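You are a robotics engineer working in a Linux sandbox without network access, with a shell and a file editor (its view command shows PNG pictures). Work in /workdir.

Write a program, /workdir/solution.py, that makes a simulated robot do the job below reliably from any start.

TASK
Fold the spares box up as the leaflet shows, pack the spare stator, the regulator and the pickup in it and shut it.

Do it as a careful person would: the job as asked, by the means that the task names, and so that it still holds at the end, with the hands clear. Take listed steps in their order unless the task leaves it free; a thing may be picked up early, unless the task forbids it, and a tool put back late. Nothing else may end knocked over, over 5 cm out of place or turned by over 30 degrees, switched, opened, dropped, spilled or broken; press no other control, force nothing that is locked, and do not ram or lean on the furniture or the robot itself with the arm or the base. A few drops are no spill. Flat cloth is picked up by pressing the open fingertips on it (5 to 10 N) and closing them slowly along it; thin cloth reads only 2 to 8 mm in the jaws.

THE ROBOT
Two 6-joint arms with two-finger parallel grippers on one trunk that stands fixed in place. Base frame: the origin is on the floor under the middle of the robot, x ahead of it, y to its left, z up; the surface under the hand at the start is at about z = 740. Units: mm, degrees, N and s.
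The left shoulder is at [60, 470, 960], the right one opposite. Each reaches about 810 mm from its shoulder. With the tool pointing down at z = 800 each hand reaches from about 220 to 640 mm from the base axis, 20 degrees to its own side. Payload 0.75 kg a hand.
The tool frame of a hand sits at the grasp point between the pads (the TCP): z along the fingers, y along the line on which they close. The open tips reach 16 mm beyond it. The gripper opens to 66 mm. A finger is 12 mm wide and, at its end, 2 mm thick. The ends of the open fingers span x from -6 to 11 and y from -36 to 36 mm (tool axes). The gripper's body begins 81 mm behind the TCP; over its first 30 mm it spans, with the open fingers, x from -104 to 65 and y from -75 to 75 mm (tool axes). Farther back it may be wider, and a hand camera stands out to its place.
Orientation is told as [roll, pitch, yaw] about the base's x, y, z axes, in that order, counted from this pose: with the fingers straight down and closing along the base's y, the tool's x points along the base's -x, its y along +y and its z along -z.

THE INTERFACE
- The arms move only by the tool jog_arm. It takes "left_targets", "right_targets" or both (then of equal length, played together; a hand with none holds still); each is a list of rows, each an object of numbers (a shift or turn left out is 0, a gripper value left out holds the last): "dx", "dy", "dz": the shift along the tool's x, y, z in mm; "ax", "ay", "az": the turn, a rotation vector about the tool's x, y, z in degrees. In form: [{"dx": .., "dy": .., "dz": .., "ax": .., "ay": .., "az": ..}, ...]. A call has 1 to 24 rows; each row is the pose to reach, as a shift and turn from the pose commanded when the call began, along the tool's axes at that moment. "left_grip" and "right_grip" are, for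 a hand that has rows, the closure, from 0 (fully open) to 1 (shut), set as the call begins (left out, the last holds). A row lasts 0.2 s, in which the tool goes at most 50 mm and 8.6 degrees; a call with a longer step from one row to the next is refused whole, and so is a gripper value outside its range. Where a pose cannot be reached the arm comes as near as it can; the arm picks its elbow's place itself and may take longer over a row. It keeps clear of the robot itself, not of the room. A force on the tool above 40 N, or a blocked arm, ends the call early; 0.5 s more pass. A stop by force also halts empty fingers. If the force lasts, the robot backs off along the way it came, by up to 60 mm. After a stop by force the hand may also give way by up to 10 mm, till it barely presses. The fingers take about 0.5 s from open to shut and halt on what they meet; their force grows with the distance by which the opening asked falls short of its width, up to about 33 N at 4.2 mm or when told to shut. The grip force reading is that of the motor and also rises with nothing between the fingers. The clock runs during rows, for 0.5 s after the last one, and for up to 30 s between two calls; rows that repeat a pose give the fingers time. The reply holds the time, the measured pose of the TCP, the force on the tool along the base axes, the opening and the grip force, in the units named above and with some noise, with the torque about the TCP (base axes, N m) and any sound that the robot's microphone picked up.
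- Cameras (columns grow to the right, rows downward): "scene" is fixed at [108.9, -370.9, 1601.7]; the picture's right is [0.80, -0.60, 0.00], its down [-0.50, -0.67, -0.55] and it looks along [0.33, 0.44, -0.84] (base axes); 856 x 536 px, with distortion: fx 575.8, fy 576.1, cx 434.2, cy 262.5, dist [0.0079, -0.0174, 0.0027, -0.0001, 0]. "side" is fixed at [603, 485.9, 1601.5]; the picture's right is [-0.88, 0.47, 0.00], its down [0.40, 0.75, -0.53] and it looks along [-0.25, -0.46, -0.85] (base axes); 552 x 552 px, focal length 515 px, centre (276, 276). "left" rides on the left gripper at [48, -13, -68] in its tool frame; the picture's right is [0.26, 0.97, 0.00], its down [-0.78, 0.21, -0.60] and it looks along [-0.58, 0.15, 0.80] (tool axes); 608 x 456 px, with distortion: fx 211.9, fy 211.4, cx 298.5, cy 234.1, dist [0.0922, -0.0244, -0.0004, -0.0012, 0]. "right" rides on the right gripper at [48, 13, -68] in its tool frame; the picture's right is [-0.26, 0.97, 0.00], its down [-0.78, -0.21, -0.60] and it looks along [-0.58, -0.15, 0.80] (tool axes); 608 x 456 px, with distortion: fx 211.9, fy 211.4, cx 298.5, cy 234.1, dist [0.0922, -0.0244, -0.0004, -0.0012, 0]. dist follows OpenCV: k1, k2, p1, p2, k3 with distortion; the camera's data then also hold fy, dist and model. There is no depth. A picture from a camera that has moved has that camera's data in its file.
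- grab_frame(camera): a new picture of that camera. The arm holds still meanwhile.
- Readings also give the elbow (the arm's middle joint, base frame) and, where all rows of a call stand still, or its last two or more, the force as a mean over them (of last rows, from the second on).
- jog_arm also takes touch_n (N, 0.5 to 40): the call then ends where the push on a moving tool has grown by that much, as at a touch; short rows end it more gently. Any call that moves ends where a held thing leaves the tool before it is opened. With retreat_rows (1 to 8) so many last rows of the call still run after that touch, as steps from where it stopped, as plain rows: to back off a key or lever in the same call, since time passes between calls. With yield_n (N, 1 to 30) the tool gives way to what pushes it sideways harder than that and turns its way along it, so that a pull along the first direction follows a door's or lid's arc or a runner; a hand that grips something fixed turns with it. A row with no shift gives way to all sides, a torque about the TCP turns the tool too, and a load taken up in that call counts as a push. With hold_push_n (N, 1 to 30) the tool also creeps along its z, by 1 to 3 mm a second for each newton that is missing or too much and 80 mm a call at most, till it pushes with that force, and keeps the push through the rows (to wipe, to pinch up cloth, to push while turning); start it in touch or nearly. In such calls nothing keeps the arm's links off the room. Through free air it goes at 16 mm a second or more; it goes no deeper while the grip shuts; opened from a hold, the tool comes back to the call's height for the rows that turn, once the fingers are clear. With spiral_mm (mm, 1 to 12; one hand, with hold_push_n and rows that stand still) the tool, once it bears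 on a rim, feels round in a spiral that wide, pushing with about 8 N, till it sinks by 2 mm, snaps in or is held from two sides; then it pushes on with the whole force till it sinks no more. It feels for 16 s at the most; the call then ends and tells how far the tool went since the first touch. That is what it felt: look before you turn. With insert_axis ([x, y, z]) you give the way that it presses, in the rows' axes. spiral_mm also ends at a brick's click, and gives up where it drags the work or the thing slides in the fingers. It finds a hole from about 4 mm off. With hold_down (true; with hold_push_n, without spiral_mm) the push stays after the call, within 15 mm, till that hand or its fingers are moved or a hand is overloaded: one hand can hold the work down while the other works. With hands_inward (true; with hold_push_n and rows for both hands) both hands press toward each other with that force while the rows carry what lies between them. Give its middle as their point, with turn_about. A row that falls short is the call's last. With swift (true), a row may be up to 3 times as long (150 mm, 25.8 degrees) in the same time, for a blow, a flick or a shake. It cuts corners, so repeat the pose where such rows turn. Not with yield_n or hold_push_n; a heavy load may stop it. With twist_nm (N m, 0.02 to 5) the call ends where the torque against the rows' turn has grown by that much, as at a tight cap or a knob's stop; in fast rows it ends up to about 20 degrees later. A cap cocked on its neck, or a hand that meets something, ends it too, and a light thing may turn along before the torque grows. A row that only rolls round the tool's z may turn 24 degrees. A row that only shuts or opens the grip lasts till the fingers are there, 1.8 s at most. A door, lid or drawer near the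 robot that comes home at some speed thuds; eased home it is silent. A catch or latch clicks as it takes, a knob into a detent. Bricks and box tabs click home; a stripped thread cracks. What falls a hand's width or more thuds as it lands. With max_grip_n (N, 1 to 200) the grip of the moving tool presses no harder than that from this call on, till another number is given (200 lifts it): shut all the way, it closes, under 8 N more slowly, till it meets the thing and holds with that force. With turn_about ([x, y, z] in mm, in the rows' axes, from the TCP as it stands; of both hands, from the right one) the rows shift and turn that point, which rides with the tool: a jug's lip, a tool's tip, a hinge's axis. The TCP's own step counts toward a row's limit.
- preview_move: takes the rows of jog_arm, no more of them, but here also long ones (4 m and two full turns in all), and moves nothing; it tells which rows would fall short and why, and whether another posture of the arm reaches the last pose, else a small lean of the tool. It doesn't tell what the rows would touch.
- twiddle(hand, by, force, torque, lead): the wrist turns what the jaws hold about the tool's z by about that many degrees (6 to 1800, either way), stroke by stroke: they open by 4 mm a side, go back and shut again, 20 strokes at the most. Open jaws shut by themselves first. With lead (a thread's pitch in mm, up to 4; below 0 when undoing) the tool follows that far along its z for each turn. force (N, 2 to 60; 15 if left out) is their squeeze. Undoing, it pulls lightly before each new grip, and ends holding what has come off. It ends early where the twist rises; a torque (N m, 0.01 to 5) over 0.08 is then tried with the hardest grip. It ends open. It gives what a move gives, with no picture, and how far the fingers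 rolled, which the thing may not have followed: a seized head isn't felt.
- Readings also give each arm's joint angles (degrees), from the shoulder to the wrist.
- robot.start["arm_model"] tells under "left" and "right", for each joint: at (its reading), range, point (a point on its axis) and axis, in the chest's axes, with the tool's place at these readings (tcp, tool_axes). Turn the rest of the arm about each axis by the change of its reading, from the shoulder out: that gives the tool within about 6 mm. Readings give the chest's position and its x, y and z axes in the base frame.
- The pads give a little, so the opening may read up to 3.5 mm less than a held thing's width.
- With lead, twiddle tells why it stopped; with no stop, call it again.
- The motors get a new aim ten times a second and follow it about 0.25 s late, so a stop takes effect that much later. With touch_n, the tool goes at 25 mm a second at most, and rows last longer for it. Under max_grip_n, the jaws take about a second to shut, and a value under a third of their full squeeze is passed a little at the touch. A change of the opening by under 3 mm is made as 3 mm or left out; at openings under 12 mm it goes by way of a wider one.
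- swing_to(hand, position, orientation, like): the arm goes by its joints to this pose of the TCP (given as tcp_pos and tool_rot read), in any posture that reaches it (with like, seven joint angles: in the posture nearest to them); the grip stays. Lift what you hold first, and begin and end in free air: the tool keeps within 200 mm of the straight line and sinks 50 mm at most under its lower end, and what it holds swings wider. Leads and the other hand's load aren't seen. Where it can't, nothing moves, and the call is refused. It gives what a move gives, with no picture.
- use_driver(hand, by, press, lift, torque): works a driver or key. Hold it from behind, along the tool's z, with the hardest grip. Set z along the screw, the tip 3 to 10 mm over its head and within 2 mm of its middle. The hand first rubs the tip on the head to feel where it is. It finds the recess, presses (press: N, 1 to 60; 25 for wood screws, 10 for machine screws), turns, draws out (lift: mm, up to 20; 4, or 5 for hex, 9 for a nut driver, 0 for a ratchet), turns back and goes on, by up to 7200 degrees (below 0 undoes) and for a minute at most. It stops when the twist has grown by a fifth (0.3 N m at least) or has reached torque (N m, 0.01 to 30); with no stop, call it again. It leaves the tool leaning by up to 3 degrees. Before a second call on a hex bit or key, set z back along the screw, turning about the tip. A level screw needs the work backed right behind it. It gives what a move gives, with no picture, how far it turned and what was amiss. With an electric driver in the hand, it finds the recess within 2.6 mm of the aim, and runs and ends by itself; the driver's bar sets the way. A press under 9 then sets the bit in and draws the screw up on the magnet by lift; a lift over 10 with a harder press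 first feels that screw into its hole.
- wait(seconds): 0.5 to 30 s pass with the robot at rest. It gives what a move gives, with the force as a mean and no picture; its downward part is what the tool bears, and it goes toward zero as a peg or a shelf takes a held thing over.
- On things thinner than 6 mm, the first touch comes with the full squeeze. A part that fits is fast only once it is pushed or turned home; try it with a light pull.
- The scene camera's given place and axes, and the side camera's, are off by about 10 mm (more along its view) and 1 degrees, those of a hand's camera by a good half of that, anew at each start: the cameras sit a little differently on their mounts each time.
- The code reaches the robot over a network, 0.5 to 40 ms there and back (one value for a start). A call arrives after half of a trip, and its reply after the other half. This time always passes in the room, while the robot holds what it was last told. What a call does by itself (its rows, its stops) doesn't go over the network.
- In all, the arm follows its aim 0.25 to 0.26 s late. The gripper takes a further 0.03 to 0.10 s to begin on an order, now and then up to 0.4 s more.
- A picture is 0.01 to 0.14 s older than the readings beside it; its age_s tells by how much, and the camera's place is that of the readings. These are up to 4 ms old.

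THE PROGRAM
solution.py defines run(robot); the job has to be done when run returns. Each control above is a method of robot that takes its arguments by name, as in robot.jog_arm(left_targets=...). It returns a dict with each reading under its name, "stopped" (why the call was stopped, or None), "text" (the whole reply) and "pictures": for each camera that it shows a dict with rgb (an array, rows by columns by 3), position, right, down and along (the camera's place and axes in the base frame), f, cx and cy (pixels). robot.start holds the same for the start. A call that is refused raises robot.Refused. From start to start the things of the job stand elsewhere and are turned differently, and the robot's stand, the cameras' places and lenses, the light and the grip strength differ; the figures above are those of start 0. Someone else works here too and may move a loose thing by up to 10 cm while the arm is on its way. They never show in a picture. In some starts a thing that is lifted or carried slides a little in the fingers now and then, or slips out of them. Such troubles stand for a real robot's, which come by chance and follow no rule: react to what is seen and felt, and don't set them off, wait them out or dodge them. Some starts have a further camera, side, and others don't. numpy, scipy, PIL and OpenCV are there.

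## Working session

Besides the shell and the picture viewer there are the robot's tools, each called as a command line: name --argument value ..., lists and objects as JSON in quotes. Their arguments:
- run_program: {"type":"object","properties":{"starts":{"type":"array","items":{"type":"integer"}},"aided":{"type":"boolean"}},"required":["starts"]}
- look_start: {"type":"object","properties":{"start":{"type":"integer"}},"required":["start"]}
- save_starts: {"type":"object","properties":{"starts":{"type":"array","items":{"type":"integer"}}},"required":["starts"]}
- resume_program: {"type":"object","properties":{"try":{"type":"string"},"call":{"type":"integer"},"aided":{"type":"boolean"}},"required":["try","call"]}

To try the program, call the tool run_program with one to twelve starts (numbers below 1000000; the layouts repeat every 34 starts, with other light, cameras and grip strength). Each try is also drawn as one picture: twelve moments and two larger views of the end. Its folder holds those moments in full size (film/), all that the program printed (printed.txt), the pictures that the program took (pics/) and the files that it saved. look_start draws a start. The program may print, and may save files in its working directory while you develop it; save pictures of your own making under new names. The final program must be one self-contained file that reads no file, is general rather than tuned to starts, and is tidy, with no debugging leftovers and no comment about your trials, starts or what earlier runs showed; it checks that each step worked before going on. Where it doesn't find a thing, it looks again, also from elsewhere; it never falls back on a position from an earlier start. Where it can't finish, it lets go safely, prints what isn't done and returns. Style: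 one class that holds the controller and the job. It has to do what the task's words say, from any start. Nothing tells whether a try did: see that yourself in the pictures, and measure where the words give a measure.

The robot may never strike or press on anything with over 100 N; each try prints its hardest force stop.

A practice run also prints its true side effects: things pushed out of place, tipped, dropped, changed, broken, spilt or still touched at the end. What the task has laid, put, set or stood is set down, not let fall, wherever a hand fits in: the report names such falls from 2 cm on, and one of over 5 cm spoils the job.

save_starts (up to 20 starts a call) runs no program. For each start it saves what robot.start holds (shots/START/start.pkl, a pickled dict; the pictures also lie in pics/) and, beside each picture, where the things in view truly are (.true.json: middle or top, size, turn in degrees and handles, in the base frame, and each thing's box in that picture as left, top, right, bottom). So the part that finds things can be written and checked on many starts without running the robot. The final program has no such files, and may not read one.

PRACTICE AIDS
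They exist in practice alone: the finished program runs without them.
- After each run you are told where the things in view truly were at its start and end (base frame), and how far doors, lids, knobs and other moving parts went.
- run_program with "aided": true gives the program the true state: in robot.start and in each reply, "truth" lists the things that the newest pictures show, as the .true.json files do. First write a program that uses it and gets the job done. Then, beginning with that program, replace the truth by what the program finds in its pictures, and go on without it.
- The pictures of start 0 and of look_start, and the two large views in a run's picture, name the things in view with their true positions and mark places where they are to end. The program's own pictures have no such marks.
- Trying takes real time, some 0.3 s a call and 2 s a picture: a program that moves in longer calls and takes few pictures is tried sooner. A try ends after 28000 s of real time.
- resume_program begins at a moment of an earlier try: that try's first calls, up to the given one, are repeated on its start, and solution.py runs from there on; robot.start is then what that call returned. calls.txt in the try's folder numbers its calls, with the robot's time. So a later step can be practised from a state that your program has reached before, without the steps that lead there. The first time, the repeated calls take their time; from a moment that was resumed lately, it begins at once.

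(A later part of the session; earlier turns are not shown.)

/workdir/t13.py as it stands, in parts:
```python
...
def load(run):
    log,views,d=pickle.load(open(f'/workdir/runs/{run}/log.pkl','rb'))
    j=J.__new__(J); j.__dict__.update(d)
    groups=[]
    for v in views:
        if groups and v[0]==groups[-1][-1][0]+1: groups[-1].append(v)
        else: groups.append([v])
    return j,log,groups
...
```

```bash
cd /workdir && cat dev/d_fold.py dev/x_dev.py dev/e8.py dev/e6.py
```

```text
    # ------------------------------------------------------------------ handling the card

    def angle(self, crease):
        return self.state[self.slot[crease]]

    def other(self, hand):
        return self.HANDS[hand == "left"]

    def place(self):
        """The box's x, y and yaw on the table."""
        return self.state[self.slot["box"][[0, 1, 5]]]

    def look(self, creases=None, cameras=None, shifted=(4, 4, 2)):
        """Measures the box's place and the given creases, each within its range of angles."""
        views = [self.grab(camera) for camera in cameras or (*self.HANDS, *self.fixed_cameras)]
        self.loosen(self.slot["box"][[0, 1, 5]], shifted)
        creases = creases or {}
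        for crease in list(creases) * min(len(creases), 2):
            angles = np.arange(creases[crease][0], creases[crease][1] + 1, 3.0)
            scores = self.scan(views, self.varied(self.slot[crease], angles))
            self.state[self.slot[crease]] = angles[np.argmax(scores - 0.003 * np.abs(angles - self.angle(crease)))]
            self.loosen(self.slot[crease], 4)
        result = self.fit(views, (20, 12, 8, 5, 3, 2, 1.5))
        self.accept(result)
        return result

    def touch_down(self, hand, point, R, side=0.0, force=3.0):
        """Sets a fingertip down on a point of the box frame. Returns the height at which it reads there."""
        point = np.array(point, float)
        self.move({hand: [self.at(point + (0, 0, 12), R, side)]}, free=True)
        self.settle(hand, within=1.5)
        for depth in (0, 4, 8):
            self.move({hand: [self.at(point - (0, 0, depth), R, side)]}, step=4, push={hand: (0, 0, -force)})
            if self.effort(hand)[2] < -0.6 * force:
                return self.tip(hand, side)[2]
        raise self.Setback("the fingertip met nothing")

    def bear(self, hand, down, across=(0, 0)):
        """Sets the force with which a hand presses where it stands, across being in the box frame."""
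        (p, R), aimed = self.pose(hand), self.aimed(hand)[1]
        pose = p + self.TIP * (R[:, 2] - aimed[:, 2]), aimed
        self.move({hand: [pose] * 2}, push={hand: self.force((*across, -down))})

    def hold(self, hand, u, v, tilt=28.0, force=12.0, narrow=False):
        """Presses the card onto the table with both fingertips, set apart across the box or else together."""
        way = 1 if hand == "right" else -1
        R = self.tool(0 if narrow else 90 * way, tilt, 90 * way)
        self.park(self.other(hand))
        self.approach(hand, self.at((u, v, 80), R))
        self.grip(hand, 0 if narrow else 66)
        self.touch_down(hand, (u, v, self.CARD + 2), R)
        self.bear(hand, force)

    def drag(self, hand, goal):
        """Slides the box under the hand that holds it down, to an x, y and yaw on the table."""
        box = self.slot["box"][[0, 1, 5]]
        self.bear(hand, 7)
        (p, R), start = self.pose(hand), self.place()
        arm, aim = np.r_[p[:2] - start[:2], 0], np.array(goal, float)
        for _ in range(3):
            miss = goal - self.place()
            if np.linalg.norm(miss[:2]) < 4 and abs(miss[2]) < 1.5:
                break
            path, count = [], int(abs(miss[2]) / 10) + 1
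            for share in np.arange(1, count + 1) / count:
                place = aim - (1 - share) * miss
                turn = self.turn([0, 0, place[2] - start[2]])
                path.append((np.r_[place[:2], p[2]] + turn @ arm, turn @ R))
            self.move({hand: path}, push={hand: (0, 0, -7)})
            now = self.pose(hand)
            turned = self.turn_of(now[1] @ path[-1][1].T)[2] + aim[2] - start[2]
            self.state[box] = (*(now[0] - self.turn([0, 0, turned]) @ arm)[:2], start[2] + turned)
            aim += np.clip(goal - self.place(), (-20, -20, -6), (20, 20, 6))
        self.bear(hand, 7)

    def flap_frame(self, hinge, outward):
        """For a flap: a function from (distance, lift, angle) to the box frame, and its outward direction."""
        out = self.turn([0, 0, outward])[:, 0]

        def point(distance, lift, angle):
            c, s = np.cos(np.radians(angle)), np.sin(np.radians(angle))
            return np.r_[hinge, 1.5] + (distance * c - lift * s) * out + (0, 0, distance * s + lift * c)

        return point, out

    def start_flap(self, hand, hinge, outward, length, R, force=10.0, top=40.0):
        """Presses a fingertip against the edge of a flat flap and lifts it, so that it stays ajar."""
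        point, out = self.flap_frame(hinge, outward)
        side = 33.0 * np.sign(R[:, 1] @ out)
        landing = point(length + 7, -1.5, 0)
        self.approach(hand, self.at(landing + (0, 0, 50), R, side))
        self.grip(hand, 66)
        self.look(cameras=self.HANDS)
        table = self.touch_down(hand, landing, R, side)
        bias = np.array([0, 0, table])
        edge = self.at(point(length, -1.5, 0) + bias, R, side)
        self.move({hand: [edge]}, step=2, push={hand: self.force(-5 * out + (0, 0, -5))})
        self.move({hand: [edge] * 2}, push={hand: self.force(-force * out + (0, 0, -4))})
        self.move({hand: [edge] * 2}, push={hand: self.force(-force * out + (0, 0, -0.5))})
        self.H(hand, 'edge', side)
        angles = np.degrees(np.r_[0.3:3:0.5, 3:9:1.0, 9:np.radians(top) * length:2.5] / length)
        pushes = [self.force(point(-force, min(a / 2, 140 / length), a) - point(0, 0, a)) for a in angles]
        self.move({hand: [self.at(point(length, -1.5, a) + bias, R, side) for a in angles]}, step=50,
                  push={hand: np.array(pushes)})
        self.H(hand, 'top', side); self.T(hand)
        self.move({hand: [self.at(point(length + 8, 0, top) + (0, 0, 15), R, side),
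                          self.at(landing + (0, 0, max(50, point(length, 0, top)[2])), R, side)]})
        return table

    def raise_flap(self, hand, hinge, outward, length, R, ajar, table, over):
        """Gets a fingertip under a flap that stands ajar and folds it over to the given angle."""
        point, out = self.flap_frame(hinge, outward)
        side = 33.0 * np.sign(R[:, 1] @ out)
        bias = np.array([0, 0, table])
        under = min(14.0, point(length, -1.5, ajar)[2] - 1)

        def pose(a):
            if a > 90:
                return self.at(point(length - 18, -2, a) + bias, R, side)
            depth = np.interp(a, (45, 80), (under, 18))
            return self.at(point(length, -1.5, a) + depth * R[:, 2] / -R[2, 2] + bias, R, side)

        start = pose(ajar)
        self.move({hand: [(start[0] + self.force(10 * out), start[1])]}, free=True)
        self.settle(hand)
        self.move({hand: [start] * 2}, step=3, push={hand: self.force(-5 * out)})
        self.H(hand, 'under', side)
        reached = min(70, over)
        angles = np.linspace(ajar, reached, 12)
        pushes = [self.force(-np.interp(a, (45, 75), (6, 3.5)) * out + (0, 0, np.interp(a, (20, 70), (3, 0))))
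                  for a in angles]
        self.move({hand: [pose(a) for a in angles]}, step=50, push={hand: np.array(pushes)})
        self.H(hand, '70', side); self.T(hand)
        for a in np.linspace(reached, over, int((over - reached) / 25) + 2)[1:]:
            normal = self.force(point(0, 1, a) - point(0, 0, a))
            self.move({hand: [pose(b) for b in np.linspace(reached, a, 5)[1:]]}, push={hand: 4.5 * normal})
            reached = a
        self.H(hand, f'{a} {self.effort(hand)}', side); self.T(hand)
        back = max(over - 95, over / 2)
        self.move({hand: [pose(b) for b in np.linspace(over, back, 8)[1:]]
                   + [self.at(point(length + 25, -12, back) + bias, R, side)]})

    def panel_point(self, panel, point, **angles):
        """Where a point of the flat blank is in the box frame, with some creases at other angles."""
        state = self.state.copy()
        for crease, angle in angles.items():
            state[self.slot[crease]] = angle
        (p, R), (origin, axes) = self.panel_frames(state)[panel], self.level_frame()
        return axes.T @ (p + R @ np.r_[point, self.CARD / 2] - origin)

    def fold_ear(self, hand, ear, over):
        """Takes an ear by its upper edge and swings it in."""
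        s, end = 1 if ear[-1] == "+" else -1, 1 if ear.startswith("back") else -1
        side, spot = "side" + ear[-1], (134 * s, 115 * end)

        def pose(angle, lean, above=0.0):
            point = self.panel_point(ear, spot, **{ear: angle, side: lean})
            return self.at(point + (0, 0, above), self.tool(s * end * (angle - 90)))

        start, lean = self.angle(ear), self.angle(side)
        self.grip(hand, 36)
        self.approach(hand, pose(start, lean, 50))
        self.look({ear: (start - 15, start + 15), side: (lean - 12, lean + 12)}, self.HANDS)
        start, lean = self.angle(ear), self.angle(side)
        self.move({hand: [pose(start, lean)]}, free=True)
        self.settle(hand)
        self.grip(hand, 0)
        self.H(hand, 'gripped')
        self.move({hand: [pose(a, 84) for a in np.linspace(start, over, 23)]}, step=20)
        self.H(hand, f'{over} {self.turn_of(self.aimed(hand)[1] @ self.pose(hand)[1].T)}'); self.T(hand)
        self.move({hand: [pose(a, 80) for a in np.linspace(over, over - 75, 8)]}, step=20)
        self.grip(hand, 36)
        self.move({hand: [pose(over - 75, 80, 50)]}, step=20)

    def shift(self, hand, goal):
        """Drags the box until the pictures show it at the goal."""
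        for _ in range(3):
            miss = goal - self.place()
            if np.linalg.norm(miss[:2]) < 9 and abs(miss[2]) < 4:
                break
            self.drag(hand, np.array(goal, float))
            print('dragged', self.place())
            self.look(shifted=(10, 10, 8))
        self.bear(hand, 12)

    def roll_front(self, hand):
        """From behind the raised front wall, rolls the inner wall over the ears and pinches it home."""
        def pose(v, z, tilt, side=20):
            return self.at((0, v, z), self.tool(0, tilt, 90), side)

        _, v, z = self.panel_point("inner", (0, -183))
        self.approach(hand, pose(v - 30, z + 20, 36, 0))
        self.grip(hand, 0)
        self.move({hand: [pose(v - 14, z - 16, 36, 0)]}, free=True)
        self.move({hand: [pose(v + 2, z - 16, 36, 0)] * 2}, step=4, push={hand: self.force((0, 3, 0))})
        self.H(hand, 'behind')
        angles = np.linspace(np.arctan2(z - 16, -79 - v), np.pi / 2, 20)[1:]
        radii = np.interp(angles, (0.6, 1.4), (np.hypot(z - 16, -79 - v) - 2, 82))
        self.move({hand: [pose(-79 - r * np.cos(a), r * np.sin(a), 38, 0) for a, r in zip(angles, radii)]},
                  push={hand: self.force((0, 2.5, 0))})
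        self.H(hand, 'shut up'); self.T('left')
        self.move({hand: [pose(-79, 82, 40)]}, step=7, push={hand: self.force((0, 2.5, 0))}, **{hand + "_grip": 1 - 40 / 66})
        self.H(hand, 'up', 20); self.T('left', 'scene')
        for first in (0, 32, 64, 96):
            angles = np.radians(np.linspace(first + 8, first + 32, 4))
            pushes = [self.force((0, 5 * np.cos(a), -5 * np.sin(a))) for a in angles]
            self.move({hand: [pose(-75 + 31 * np.sin(a), 53 + 30 * np.cos(a), np.interp(a, (0.3, 1.3), (40, 25)))
                              for a in angles]}, step=50, push={hand: np.array(pushes)})
            self.H(hand, first + 32, 20); self.T('left', 'scene')
        for width, tilt in ((30, 15), (20, 5), (0, 0)):
            self.move({hand: [pose(-73 + max(width, 10) / 2 - 5, 24, tilt, 0)]}, step=4, **{hand + "_grip": 1 - width / 66})
            self.H(hand, width); self.T('left', 'scene')
        self.grip(hand, 30)
        self.T('left', 'scene')
        self.rise(hand, 90)
import pickle, os, time
np.set_printoptions(precision=1,suppress=True,linewidth=220)
class Spy:
    def __init__(s,robot): s.r=robot; s.start=robot.start; s.Refused=robot.Refused; s.n=0; s.log=[]; s.truth={}; s.job=None
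    def __getattr__(s,name):
        f=getattr(s.r,name)
        def g(**kw):
            r=f(**kw); s.n+=1
            for t in r.get('truth') or []: s.truth[t['name'].replace('spares box ','')]=dict(t,call=s.n)
            s.log.append((s.n,name,kw,{k:v for k,v in r.items() if k not in('pictures','truth','text')},dict(s.job.command) if s.job else None))
            if r.get('stopped') or 'short' in r['text'] or 'sound' in r['text'] or 'heard' in r['text']:
                print('   #',s.n,[l[:170] for l in r['text'].split('\n') if not l.startswith(('left_','right_','time','left joints','right joints','chest'))])
            return r
        return g
TN={'side-':'left side','side+':'right side','front ear-':'left front ear','front ear+':'right front ear','back ear-':'left back ear','back ear+':'right back ear','front':'front wall','top':'wall top','inner':'inner wall','back':'back wall','lid':'lid','wing-':'left lid wing','wing+':'right lid wing','flap':'lid flap'}
class Dev(SparesBoxJob):
    def __init__(s,robot,ck=None):
        spy=Spy(robot)
        if ck:
            d=pickle.load(open(ck,'rb'))
            if isinstance(d,tuple): d={'job':d[2],'n':d[0][-1][0],'truth':d[1][-1][4]}
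            s.__dict__.update(d['job']); s.robot=spy; spy.n=d['n']; spy.truth=d['truth']; s.note({k:v for k,v in robot.start.items() if k!='pictures'})
        else: super().__init__(spy)
        spy.job=s; s.views=[]
    def ck(s,name):
        pickle.dump({'job':{k:v for k,v in s.__dict__.items() if k not in('robot','views')},'n':s.robot.n,'truth':s.robot.truth},open(f'ck_{name}.pkl','wb')); print('CK',name,s.robot.n,s.reading['time_s'])
    def grab(s,cam):
        v=super().grab(cam)
        s.views.append((s.robot.n,{k:x for k,x in v.items() if k not in('colour','light','warm','kind')},s.state.copy(),s.cov.copy(),{k:dict(x) for k,x in s.robot.truth.items()},{h:s.reading[h+'_width'] for h in s.HANDS}))
        return v
    def dump(s): pickle.dump((s.robot.log,s.views,{k:v for k,v in s.__dict__.items() if k not in('robot','views')}),open('log.pkl','wb'))
    def T(s,*cams,tag=''):
        for c in cams or ('scene',): s.grab(c)
        t=s.robot.truth; b=t.get('spares box',{})
        print('T',s.robot.n,tag,'box',b.get('centre'),b.get('yaw'),b.get('tilt'),' '.join(f"{k}={t[v]['now']:.0f}{'' if t[v]['call']>s.robot.n-len(cams or [1]) else '?'}" for k,v in TN.items() if v in t and abs(t[v]['now'])>.5))
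    def H(s,h,tag='',side=0):
        print('H',s.robot.n,tag,h,'tip',s.tip(h,side),'miss',s.level_frame()[1].T@s.miss(h),'F',s.level_frame()[1].T@s.reading[h+'_contact_force'],'w',s.reading[h+'_width'])
    def quick_start(s):
        V=[s.prepare(k,p) for k,p in s.robot.start['pictures'].items()]
        for h in s.HANDS: s.synchronise(h)
        s.search_blank(V); r=s.fit(V,(40,30,20,12,8,5,3,2,1.5)); s.state=r['state']
        g=s.state.copy(); c=s.box_frame()[0]
        for h,sg in (('left',1),('right',-1)):
            o='right' if h=='left' else 'left'
            s.travel({o:(np.array([350,-sg*300,950.]),s.tool(0))})
            W=[]
            for (x,y,z,yaw,tilt,az) in ((330,60,900,0,0,0),(330,0,850,-80,30,-90),(380,110,850,70,0,0)):
                s.travel({h:(np.array([x,sg*y,z]),s.tool(sg*yaw,tilt,sg*az))}); W.append(s.grab(h))
            V+=W; assert s.calibrate_mount(dict(W[0],light=np.max([w['light'] for w in W],0)))
        s.loosen(s.slot['box'][[0,1,5]],[30,30,8]); 
        for k in ('left','right'): s.state[s.slot[k][:6]]=0
        for k in s.fixed_cameras: s.state[s.slot[k]]=0
        r=s.fit(V,(30,20,12,8,5,3,2,1.5),guess=g); s.accept(r)
        print('cal',r['count'],r['share'],s.state[:24],s.state[s.slot['box']])
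    def L(s,cams,creases={},box=(4,4,2)):
        V=[s.grab(c) for c in cams]
        s.loosen(s.slot['box'][[0,1,5]],box)
        for k,(a,d) in creases.items(): s.state[s.slot[k]]=a; s.loosen(s.slot[k],d)
        r=s.fit(V); s.accept(r); t=s.robot.truth
        print('L',s.robot.n,int(r['count']),round(r['share'],2),s.state[s.slot['box'][[0,1,5]]],t['spares box']['centre'],t['spares box']['yaw'],{k:(round(s.state[s.slot[k]],1),t[TN[k]]['now']) for k in creases})
    def look(s,creases=None,*a,**k):
        r=super().look(creases,*a,**k); t=s.robot.truth; b=t.get('spares box',{})
        print('L',s.robot.n,int(r['count']),round(r['share'],2),s.state[s.slot['box'][[0,1,5]]],b.get('centre',[0,0])[:2],b.get('yaw'),' '.join(f"{k}={s.angle(k):.0f}/{t[TN[k]]['now'] if TN[k] in t else '?'}" for k in creases or ()))
        return r

    def shape(s,h,q):
        p,R,_,pts=s.forward(h,q); w=s.reading[h+'_width']/2
        B=[((-37,-75,-100),(15,75,-73)),((45,-25,-110),(65,25,-72)),((-104,-30,-140),(-60,30,-93)),((-60,-35,-165),(50,35,-100)),((-28,-30,-225),(28,30,-165))]
        for g in (1,-1):
            for (x0,x1,y0,y1,z0,z1) in ((-6,10,0,7,2,16),(-15,16,0,15,-18,2),(-25,20,2,26,-45,-18),(-30,20,4,36,-73,-45)):
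                a,b=sorted((g*(w+y0),g*(w+y1))); B.append(((x0,a,z0),(x1,b,z1)))
        B=np.array(B,float); t=np.stack(np.meshgrid(*[np.linspace(0,1,4)]*3),-1).reshape(-1,3)
        P=(B[:,0,None]+t*(B[:,1]-B[:,0])[:,None]).reshape(-1,3)@R.T+p
        return p,R,B,P,pts
    def clear(s,courses):
        out={}
        n=len(next(iter(courses.values())))
        for k in sorted({*range(0,n,2),n-1}):
            S={h:s.shape(h,(courses[h][k] if h in courses else s.joints(h))+s.offsets(h)) for h in s.HANDS}
            for h in s.HANDS:
                p,R,B,P,pts=S[h]; L=(S[s.other(h)][3]-p)@R
                d=np.maximum(B[:,0,None]-L,L-B[:,1,None]); d=np.where(d.max(2)>0,np.linalg.norm(np.maximum(d,0),axis=2),d.max(2))
                out['hands']=min(out.get('hands',999),d.min())
                if h in courses:
                    out['plat']=min(out.get('plat',999),np.maximum(P[:,0]-179,P[:,2]-848).min())
                    body=P[:320]; out['table']=min(out.get('table',999),body[:,2].min()-740-10)
                    for nme,(fp,fR) in s.panel_frames().items():
                        F=s.faces[nme]; out['card']=min(out.get('card',999),(((body-fp)@fR)@F[:,:3].T-F[:,3]).max(1).min())
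                    out['joint']=min(out.get('joint',999),3*np.min(np.minimum(courses[h][k]-s.links[h]['limits'][:,0],s.links[h]['limits'][:,1]-courses[h][k])))
        return {k:round(v) for k,v in out.items() if v<10}
    def drive(s,courses,*a,**k):
        c=s.clear(courses)
        if c: print('   !',s.robot.n+1,list(courses),c)
        return super().drive(courses,*a,**k)
def run(robot):
    j=Dev(robot,'/workdir/runs/026_start5/ck_ajar.pkl')
    try:
        j.roll_front('right')
        j.state[j.slot['top']]=90; j.state[j.slot['inner']]=90
        j.look({'front':(40,100),'top':(30,100),'inner':(0,100),'side+':(60,95),'side-':(60,95)}); j.ck('front')
    finally: j.dump()
def run(robot):
    j=Dev(robot,'/workdir/runs/017_start5/ck_side+.pkl')
    try:
        j.hold('right',30,5)
        j.shift('right',(408,30,-4))
        s=-1; name='side-'; R=j.turn([-18,0,0])@j.tool(90,7,0)
        j.bear('right',22,(4*s,0)); j.H('right','bear')
        z=j.start_flap('left',(96.5*s,25),90-90*s,51.2,R); print('table',z)
        j.bear('right',18,(2*s,0))
        j.look({name:(0,30)})
        j.raise_flap('left',(96.5*s,25),90-90*s,51.2,R,j.angle(name),z,155)
        j.rise('left',90)
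        j.look({name:(0,90)}); j.ck(name)
        j.hold('right',0,-130)
        j.fold_ear('left','back ear-',175); j.look({'back ear-':(0,120),'side-':(50,95)})
        j.park('left'); j.shift('right',(332,15,0))
        j.fold_ear('left','back ear+',175); j.look({'back ear+':(0,120),'side+':(50,95)})
        j.ck('back')
        j.hold('left',0,150)
        j.fold_ear('right','front ear+',155); j.look({'front ear+':(0,120),'side+':(50,95)})
        j.park('right'); j.shift('left',(375,25,0))
        j.fold_ear('right','front ear-',155); j.look({'front ear-':(0,120),'side-':(50,95)})
        j.ck('ears')
    finally: j.dump()
```

```bash
cd /workdir && cat build.py mont.py t15.py util.py; ls runs; ls runs/027_start5 runs/027_start5/pics; cat runs/027_start5/printed.txt
```

```text
import sys,glob
parts=sorted(glob.glob('/workdir/dev/[a-h]_*.py'))
src=''.join(open(p).read() for p in parts)
open('/workdir/job.py','w').write(src)
if len(sys.argv)>1:
    open('/workdir/solution.py','w').write(src+'\n'+open('/workdir/dev/x_dev.py').read()+'\n'+open(sys.argv[1]).read())
import sys,cv2,numpy as np,glob,os
def mont(files,out,cols=3,w=600,crop=None):
    ims=[]
    for f in files:
        im=cv2.imread(f)
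        if crop: im=im[crop[1]:crop[3],crop[0]:crop[2]]
        im=cv2.resize(im,(w,int(im.shape[0]*w/im.shape[1])),interpolation=cv2.INTER_CUBIC if w>im.shape[1] else cv2.INTER_AREA)
        cv2.putText(im,os.path.basename(f)[:-4],(5,22),0,.7,(0,0,255),2); ims.append(im)
    rows=[]
    for j in range(0,len(ims),cols):
        r=ims[j:j+cols]; H=max(i.shape[0] for i in r)
        r=[np.vstack([i,np.zeros((H-i.shape[0],w,3),np.uint8)]) for i in r]
        while len(r)<cols: r.append(np.zeros((H,w,3),np.uint8))
        rows.append(np.hstack(r))
    cv2.imwrite(out,np.vstack(rows))
if __name__=='__main__':
    a=sys.argv[1:]; cols=3;w=600;crop=None
    while a[0].startswith('-'):
        if a[0]=='-c': cols=int(a[1])
        if a[0]=='-w': w=int(a[1])
        if a[0]=='-k': crop=[int(x) for x in a[1].split(',')]
        a=a[2:]
    mont(a,'m.png',cols,w,crop)
import sys,pickle,numpy as np
np.set_printoptions(precision=1,suppress=True,linewidth=220)
log,views,d=pickle.load(open(f'/workdir/runs/{sys.argv[1]}/log.pkl','rb'))
h=sys.argv[2]; a,b=map(int,sys.argv[3:5])
for n,name,kw,r,cmd in log:
    if a<=n<=b and h+'_targets' in kw:
        print(n,len(kw[h+'_targets']),np.array(r[h+'_tcp_pos']),np.array(r[h+'_tool_rot']),'F',np.array(r[h+'_contact_force']),'T',r[h+'_torque'],r[h+'_width'])
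import pickle,json,numpy as np,cv2,glob
from scipy.spatial.transform import Rotation as Rot
np.set_printoptions(precision=2,suppress=True,linewidth=200)
def load_start(i):
    s=pickle.load(open(f'/workdir/shots/{i}/start.pkl','rb'))
    T={}
    for f in glob.glob(f'/workdir/shots/{i}/pics/*.true.json'):
        for t in json.load(open(f))['things']: T[t['name']]=t
    return s,T
def load_pic(f):
    p=json.load(open(f[:-4]+'.json')); p['rgb']=cv2.imread(f)[:,:,::-1].copy()
    for k in ('position','right','down','along'): p[k]=np.array(p[k])
    return p
def proj(p,X):
    R=np.array([p['right'],p['down'],p['along']]); c=(X-p['position'])@R.T
    x,y=c[...,0]/c[...,2],c[...,1]/c[...,2]
    k1,k2,p1,p2,k3=p.get('dist',np.zeros(5)); r=x*x+y*y; g=1+k1*r+k2*r*r+k3*r**3
    return np.stack([p['f']*(x*g+2*p1*x*y+p2*(r+2*x*x))+p['cx'],p.get('fy',p['f'])*(y*g+p1*(r+2*y*y)+2*p2*x*y)+p['cy']],-1)
def box_pose(T):
    b=T['spares box']; c=np.array(b['centre']); a=np.radians(b['yaw'])
    if 'spares box lid' in T and 'spares box front wall' in T:
        d=np.array(T['spares box lid']['centre'])-T['spares box front wall']['centre']; a=np.arctan2(d[1],d[0])-np.pi/2
    return c,a
003_start0
004_start27
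004_start31
004_start5
005_start5
006_start27
006_start31
007_start5
008_start5
009_start5
010_start5
011_start5
012_start5
013_start5
014_start5
015_start5
016_start33
017_start5
018_start5
019_start5
020_start5
021_start17
022_start17
023_start17
024_start5
025_start5
026_start5
027_start5
runs/027_start5:
calls.txt
ck_front.pkl
film
film.png
log.pkl
pics
printed.txt
solution.py

runs/027_start5/pics:
371_side.json
371_side.png
378_left.json
378_left.png
380_left.json
380_left.png
381_scene.json
381_scene.png
383_left.json
383_left.png
384_scene.json
384_scene.png
386_left.json
386_left.png
387_scene.json
387_scene.png
389_left.json
389_left.png
390_scene.json
390_scene.png
392_left.json
392_left.png
393_scene.json
393_scene.png
395_left.json
395_left.png
396_scene.json
396_scene.png
398_left.json
398_left.png
399_scene.json
399_scene.png
401_left.json
401_left.png
402_scene.json
402_scene.png
404_left.json
404_left.png
405_scene.json
405_scene.png
407_left.json
407_left.png
408_right.json
408_right.png
409_scene.json
409_scene.png
410_side.json
410_side.png
H 330 behind right tip [  -0.8 -175.    19.8] miss [ 0.8 -0.7 -1.5] F [-1.9 -8.5  4.5] w 0.0
H 331 shut up right tip [ -4.3 -76.5  83.2] miss [ 4.3 -2.5 -1.2] F [-1.6 -4.7  2.1] w 0.0
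T 332  box [363.0, 31.0, 741.0] -1.0 0 side-=70 side+=66 front ear-=86 front ear+=86 back ear-=89 back ear+=89 front=82 top=16 inner=6 wing-=1?
H 333 up right tip [ -2.6 -75.3  84.7] miss [ 2.6 -3.9 -2.6] F [ 0.6 -0.6  2. ] w 39.8
T 335  box [363.0, 31.0, 741.0] -1.0 0 side-=70 side+=66 front ear-=87 front ear+=87 back ear-=89 back ear+=89 front=84 top=14 inner=4 wing-=1?
H 336 32 right tip [ -5.8 -55.4  80.8] miss [ 5.9 -3.4 -2.1] F [-2.3 -5.   4.1] w 40.0
T 338  box [363.0, 31.0, 741.0] -1.0 0 side-=70 side+=66 front ear-=109 front ear+=106 back ear-=89 back ear+=89 front=96 top=17 inner=6 wing-=1?
H 339 64 right tip [ -5.6 -41.6  70.2] miss [ 5.5 -5.7 -3.8] F [-1.6 -3.4  8.4] w 41.0
T 341  box [363.0, 31.0, 741.0] -1.0 0 side-=67 side+=66 front ear-=123 front ear+=121 back ear-=89 back ear+=89 front=100 top=36 inner=12 wing-=1?
H 342 96 right tip [ -5.6 -35.4  61.4] miss [  5.2  -9.  -11.2] F [-2.3  2.6 17.2] w 41.8
T 344  box [363.0, 31.0, 741.0] -1.0 0 side-=70 side+=70 front ear-=137 front ear+=137 back ear-=89 back ear+=89 front=102 top=50 inner=13 wing-=1?
H 345 128 right tip [ -5.7 -35.3  58.6] miss [  4.9 -15.7 -23.4] F [-4.4  2.6 27. ] w 42.9
T 347  box [363.0, 31.0, 741.0] -1.0 0 side-=72 side+=72 front ear-=141 front ear+=141 back ear-=89 back ear+=89 front=102 top=53 inner=13 wing-=1?
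H 348 30 right tip [ -4.1 -50.5  53. ] miss [  4.1 -12.5 -29.1] F [-11.1 -14.3  27. ] w 31.8
T 350  box [364.0, 32.0, 741.0] -1.0 0 side-=74 side+=74 front ear-=145 front ear+=145 back ear-=89 back ear+=89 front=101 top=59 inner=12 wing-=1?
H 351 20 right tip [ -3.9 -46.7  56.1] miss [  3.8 -21.3 -32.2] F [-6.3 -4.8 24.1] w 22.9
T 353  box [364.0, 32.0, 741.0] -1.0 0 side-=75 side+=75 front ear-=146 front ear+=146 back ear-=89 back ear+=89 front=101 top=63 inner=8 wing-=1?
H 354 0 right tip [ -2.9 -46.8  56.3] miss [  2.8 -26.2 -32.4] F [-1.4  2.8 21. ] w 0.0
T 356  box [364.0, 32.0, 741.0] -1.0 0 side-=75 side+=75 front ear-=145 front ear+=145 back ear-=89 back ear+=89 front=98 top=68 inner=5 wing-=1?
T 359  box [364.0, 33.0, 741.0] -1.0 0 side-=76 side+=76 front ear-=148 front ear+=148 back ear-=89 back ear+=89 front=100 top=68 inner=4 wing-=1?
L 364 542 0.65 [367.2  30.9  -1.9] [364.0, 33.0] -1.0 front=88/87.9 top=37/41.9 inner=8/2.3 side+=68/68.4 side-=72/70.5
CK front 364 446.9
```

View /workdir/leaf.png

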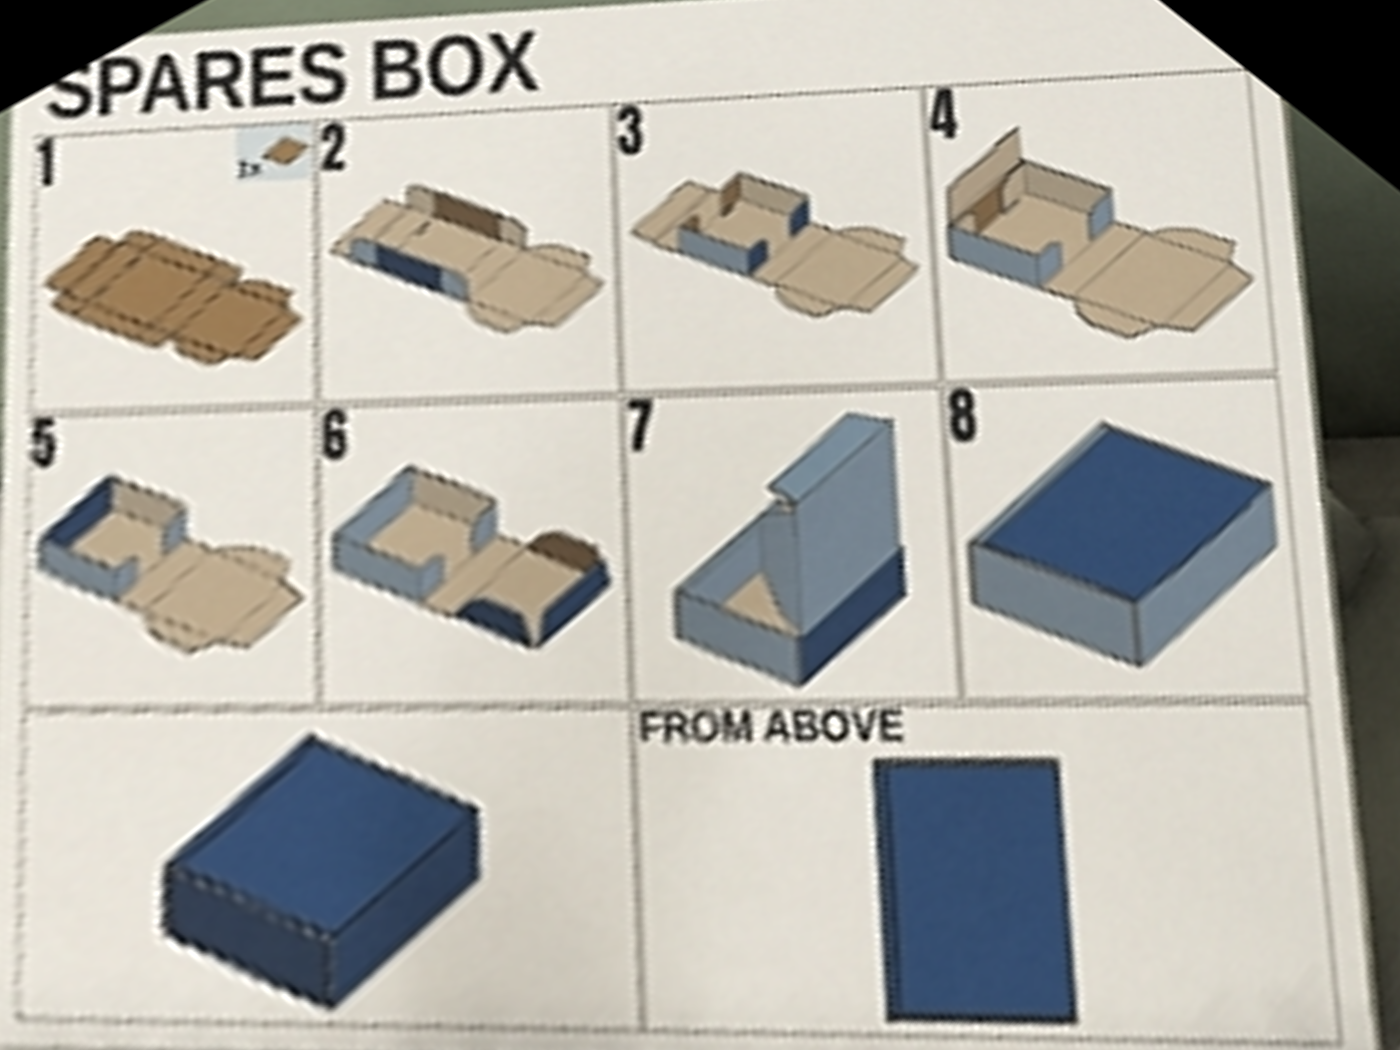

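```bash
cd /workdir && P=runs/027_start5/pics; python3 mont.py -c 3 -w 608 $P/380_left.png $P/383_left.png $P/386_left.png $P/389_left.png $P/392_left.png $P/407_left.png; cp m.png m2.png; python3 mont.py -c 2 -w 856 $P/381_scene.png $P/387_scene.png $P/409_scene.png $P/410_side.png
```

```text
(no output)
```

View /workdir/m2.png

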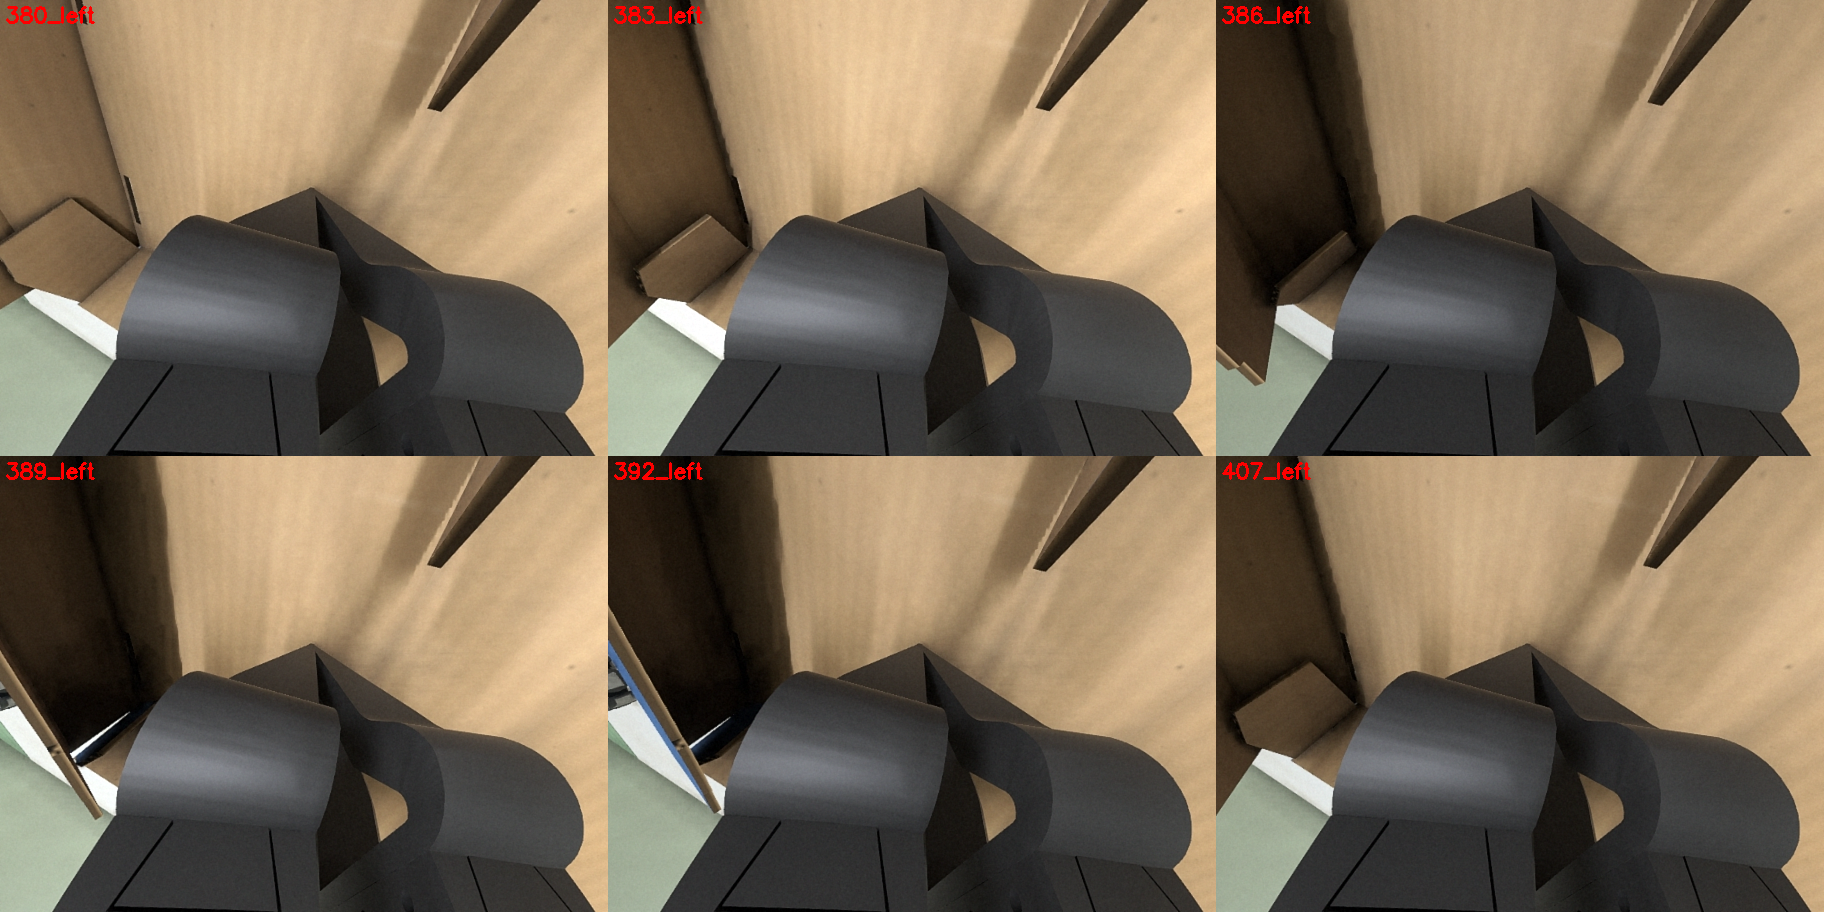

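View /workdir/m.png

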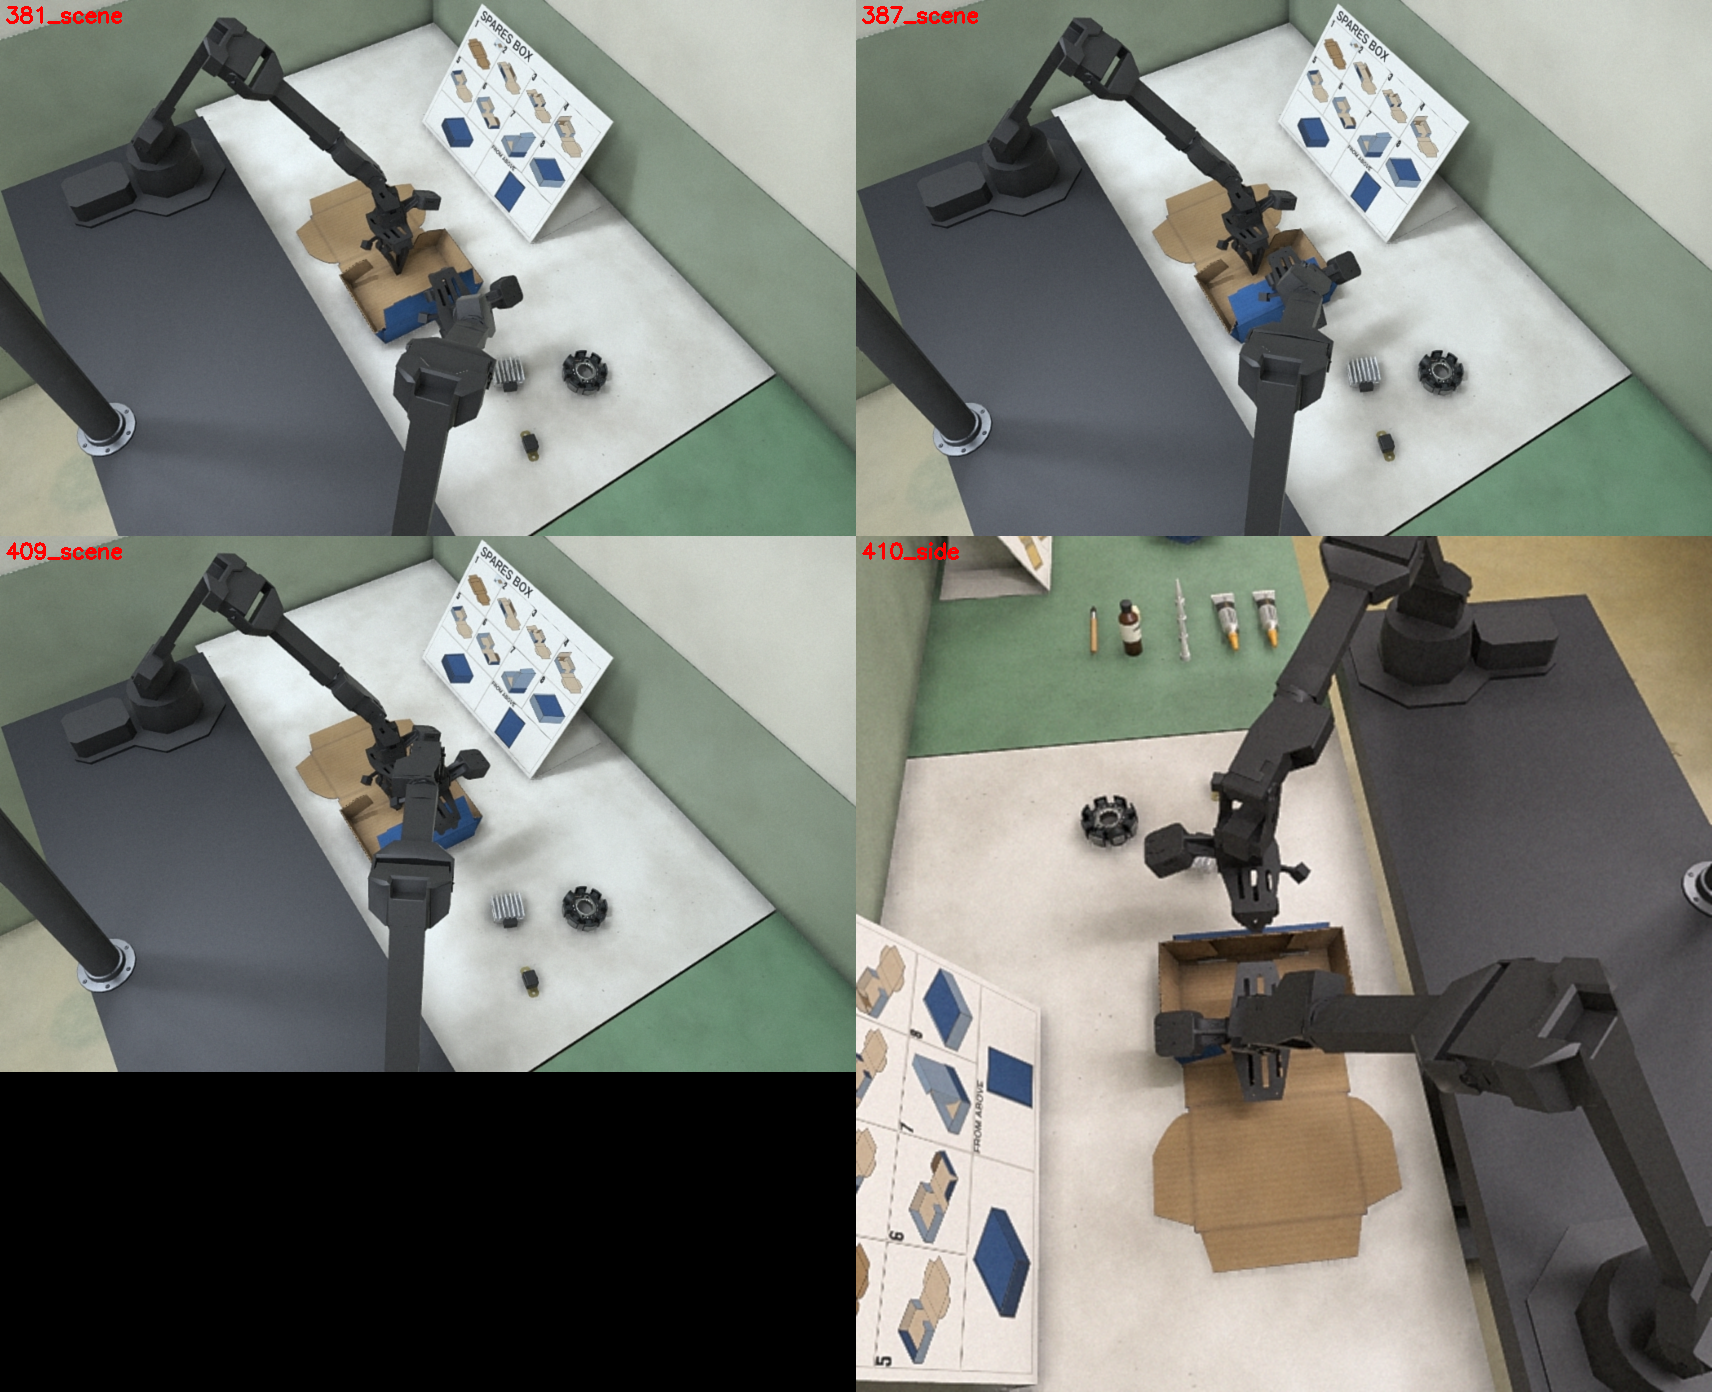

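```bash
cd /workdir && python3 - <<'E'
import json
for t in json.load(open('shots/5/pics/000_scene.true.json'))['things']: print(t)
E
grep -h "side[+-]=1[2-9]" runs/*/printed.txt | cut -c1-220; grep -l "side[+-]=15" runs/*/printed.txt
```

```text
{'name': 'spares box', 'centre': [319.0, 71.0, 741.0], 'size': [193.0, 153.0, 3.0], 'yaw': 8.0, 'tilt': 0, 'foot_top_z': [740.0, 743.0], 'box': [317, 238, 444, 342]}
{'name': 'spare stator', 'centre': [540.0, -284.0, 753.0], 'size': [80.0, 80.0, 26.0], 'yaw': 108.0, 'tilt': 0, 'foot_top_z': [740.0, 766.0], 'box': [562, 350, 608, 395]}
{'name': 'spares box inside', 'top': [318.0, 73.0, 743.0], 'size': [166.0, 116.0], 'yaw': 8.0}
{'name': 'regulator', 'centre': [420.0, -217.0, 751.0], 'size': [56.0, 58.0, 22.0], 'yaw': -24.0, 'tilt': 0, 'foot_top_z': [740.0, 761.0], 'box': [490, 356, 525, 393]}
{'name': 'pickup', 'centre': [379.0, -342.0, 750.0], 'size': [54.0, 22.0, 21.0], 'yaw': 74.0, 'tilt': 0, 'foot_top_z': [740.0, 761.0], 'box': [520, 430, 539, 461]}
{'name': 'spares box inner wall', 'centre': [340.0, -87.0, 741.0], 'handles': [[342.0, -104.0, 741.0]], 'moves': 'turns', 'axis': [-0.99, -0.13, 0.0], 'pivot': [336.0, -62.0, 741.0], 'now': -0.0, 'shut_open': [90.0, 0.0], 'box': [384, 307, 469, 380]}
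{'name': 'spares box front wall', 'centre': [332.0, -31.0, 741.0], 'moves': 'turns', 'axis': [-0.99, -0.13, 0.0], 'pivot': [329.0, -5.0, 741.0], 'now': -0.0, 'shut_open': [90.0, 0.0], 'box': [364, 287, 462, 361]}
{'name': 'spares box wall top', 'centre': [336.0, -59.0, 741.0], 'moves': 'turns', 'axis': [-0.99, -0.13, 0.0], 'pivot': [336.0, -56.0, 741.0], 'now': -0.0, 'shut_open': [90.0, 0.0], 'box': [381, 305, 462, 362]}
{'name': 'spares box left front ear', 'centre': [211.0, -47.0, 741.0], 'handles': [[224.0, -68.0, 741.0]], 'moves': 'turns', 'axis': [-0.99, -0.13, 0.0], 'pivot': [207.0, -18.0, 741.0], 'now': -0.0, 'shut_open': [90.0, 0.0], 'box': [345, 341, 380, 375]}
{'name': 'spares box left side', 'centre': [198.0, 55.0, 741.0], 'moves': 'turns', 'axis': [-0.13, 0.99, 0.0], 'pivot': [223.0, 58.0, 741.0], 'now': -0.0, 'shut_open': [90.0, 0.0], 'box': [310, 289, 362, 352]}
{'name': 'spares box back wall', 'centre': [305.0, 172.0, 741.0], 'moves': 'turns', 'axis': [0.99, 0.13, 0.0], 'pivot': [308.0, 147.0, 741.0], 'now': -0.0, 'shut_open': [90.0, 0.0], 'box': [304, 227, 397, 287]}
{'name': 'spares box right front ear', 'centre': [453.0, -15.0, 741.0], 'handles': [[452.0, -38.0, 741.0]], 'moves': 'turns', 'axis': [-0.99, -0.13, 0.0], 'pivot': [450.0, 15.0, 741.0], 'now': -0.0, 'shut_open': [90.0, 0.0], 'box': [444, 273, 477, 306]}
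{'name': 'spares box right side', 'centre': [440.0, 87.0, 741.0], 'moves': 'turns', 'axis': [0.13, -0.99, 0.0], 'pivot': [414.0, 84.0, 741.0], 'now': 0.0, 'shut_open': [90.0, 0.0], 'box': [397, 227, 463, 286]}
{'name': 'spares box left back ear', 'centre': [184.0, 156.0, 741.0], 'handles': [[191.0, 179.0, 741.0]], 'moves': 'turns', 'axis': [0.99, 0.13, 0.0], 'pivot': [187.0, 127.0, 741.0], 'now': 0.0, 'shut_open': [90.0, 0.0], 'box': [297, 270, 318, 294]}
{'name': 'spares box right back ear', 'centre': [426.0, 188.0, 741.0], 'handles': [[419.0, 209.0, 741.0]], 'moves': 'turns', 'axis': [0.99, 0.13, 0.0], 'pivot': [431.0, 160.0, 741.0], 'now': 0.0, 'shut_open': [90.0, 0.0], 'box': [382, 214, 416, 239]}
{'name': 'spares box lid', 'centre': [292.0, 268.0, 741.0], 'moves': 'turns', 'axis': [0.99, 0.13, 0.0], 'pivot': [302.0, 197.0, 741.0], 'now': 0.0, 'shut_open': [90.0, 0.0], 'box': [269, 184, 375, 269]}
T 109  box [313.0, 75.0, 741.0] 10.0 0 side+=14
T 156  box [311.0, 77.0, 741.0] 12.0 0 side+=130
T 160  box [311.0, 77.0, 741.0] 12.0 0 side+=136 front ear+=-2 back ear+=-2
T 162  box [311.0, 77.0, 741.0] 12.0 0 side+=142 front ear+=-14 back ear+=-14
T 166  box [311.0, 77.0, 741.0] 12.0 0 side+=144 front ear+=-20 back ear+=-20
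T 168  box [311.0, 77.0, 741.0] 12.0 0 side+=152 front ear+=-47 back ear+=-47
T 60  box [323.0, 85.0, 741.0] 6.0 0 side+=126
T 62  box [323.0, 85.0, 741.0] 6.0 0 side+=126
T 138  box [396.0, 23.0, 741.0] 4.0 0 side-=139 side+=66 front ear-=-7 back ear-=-7
runs/014_start5/printed.txt
```

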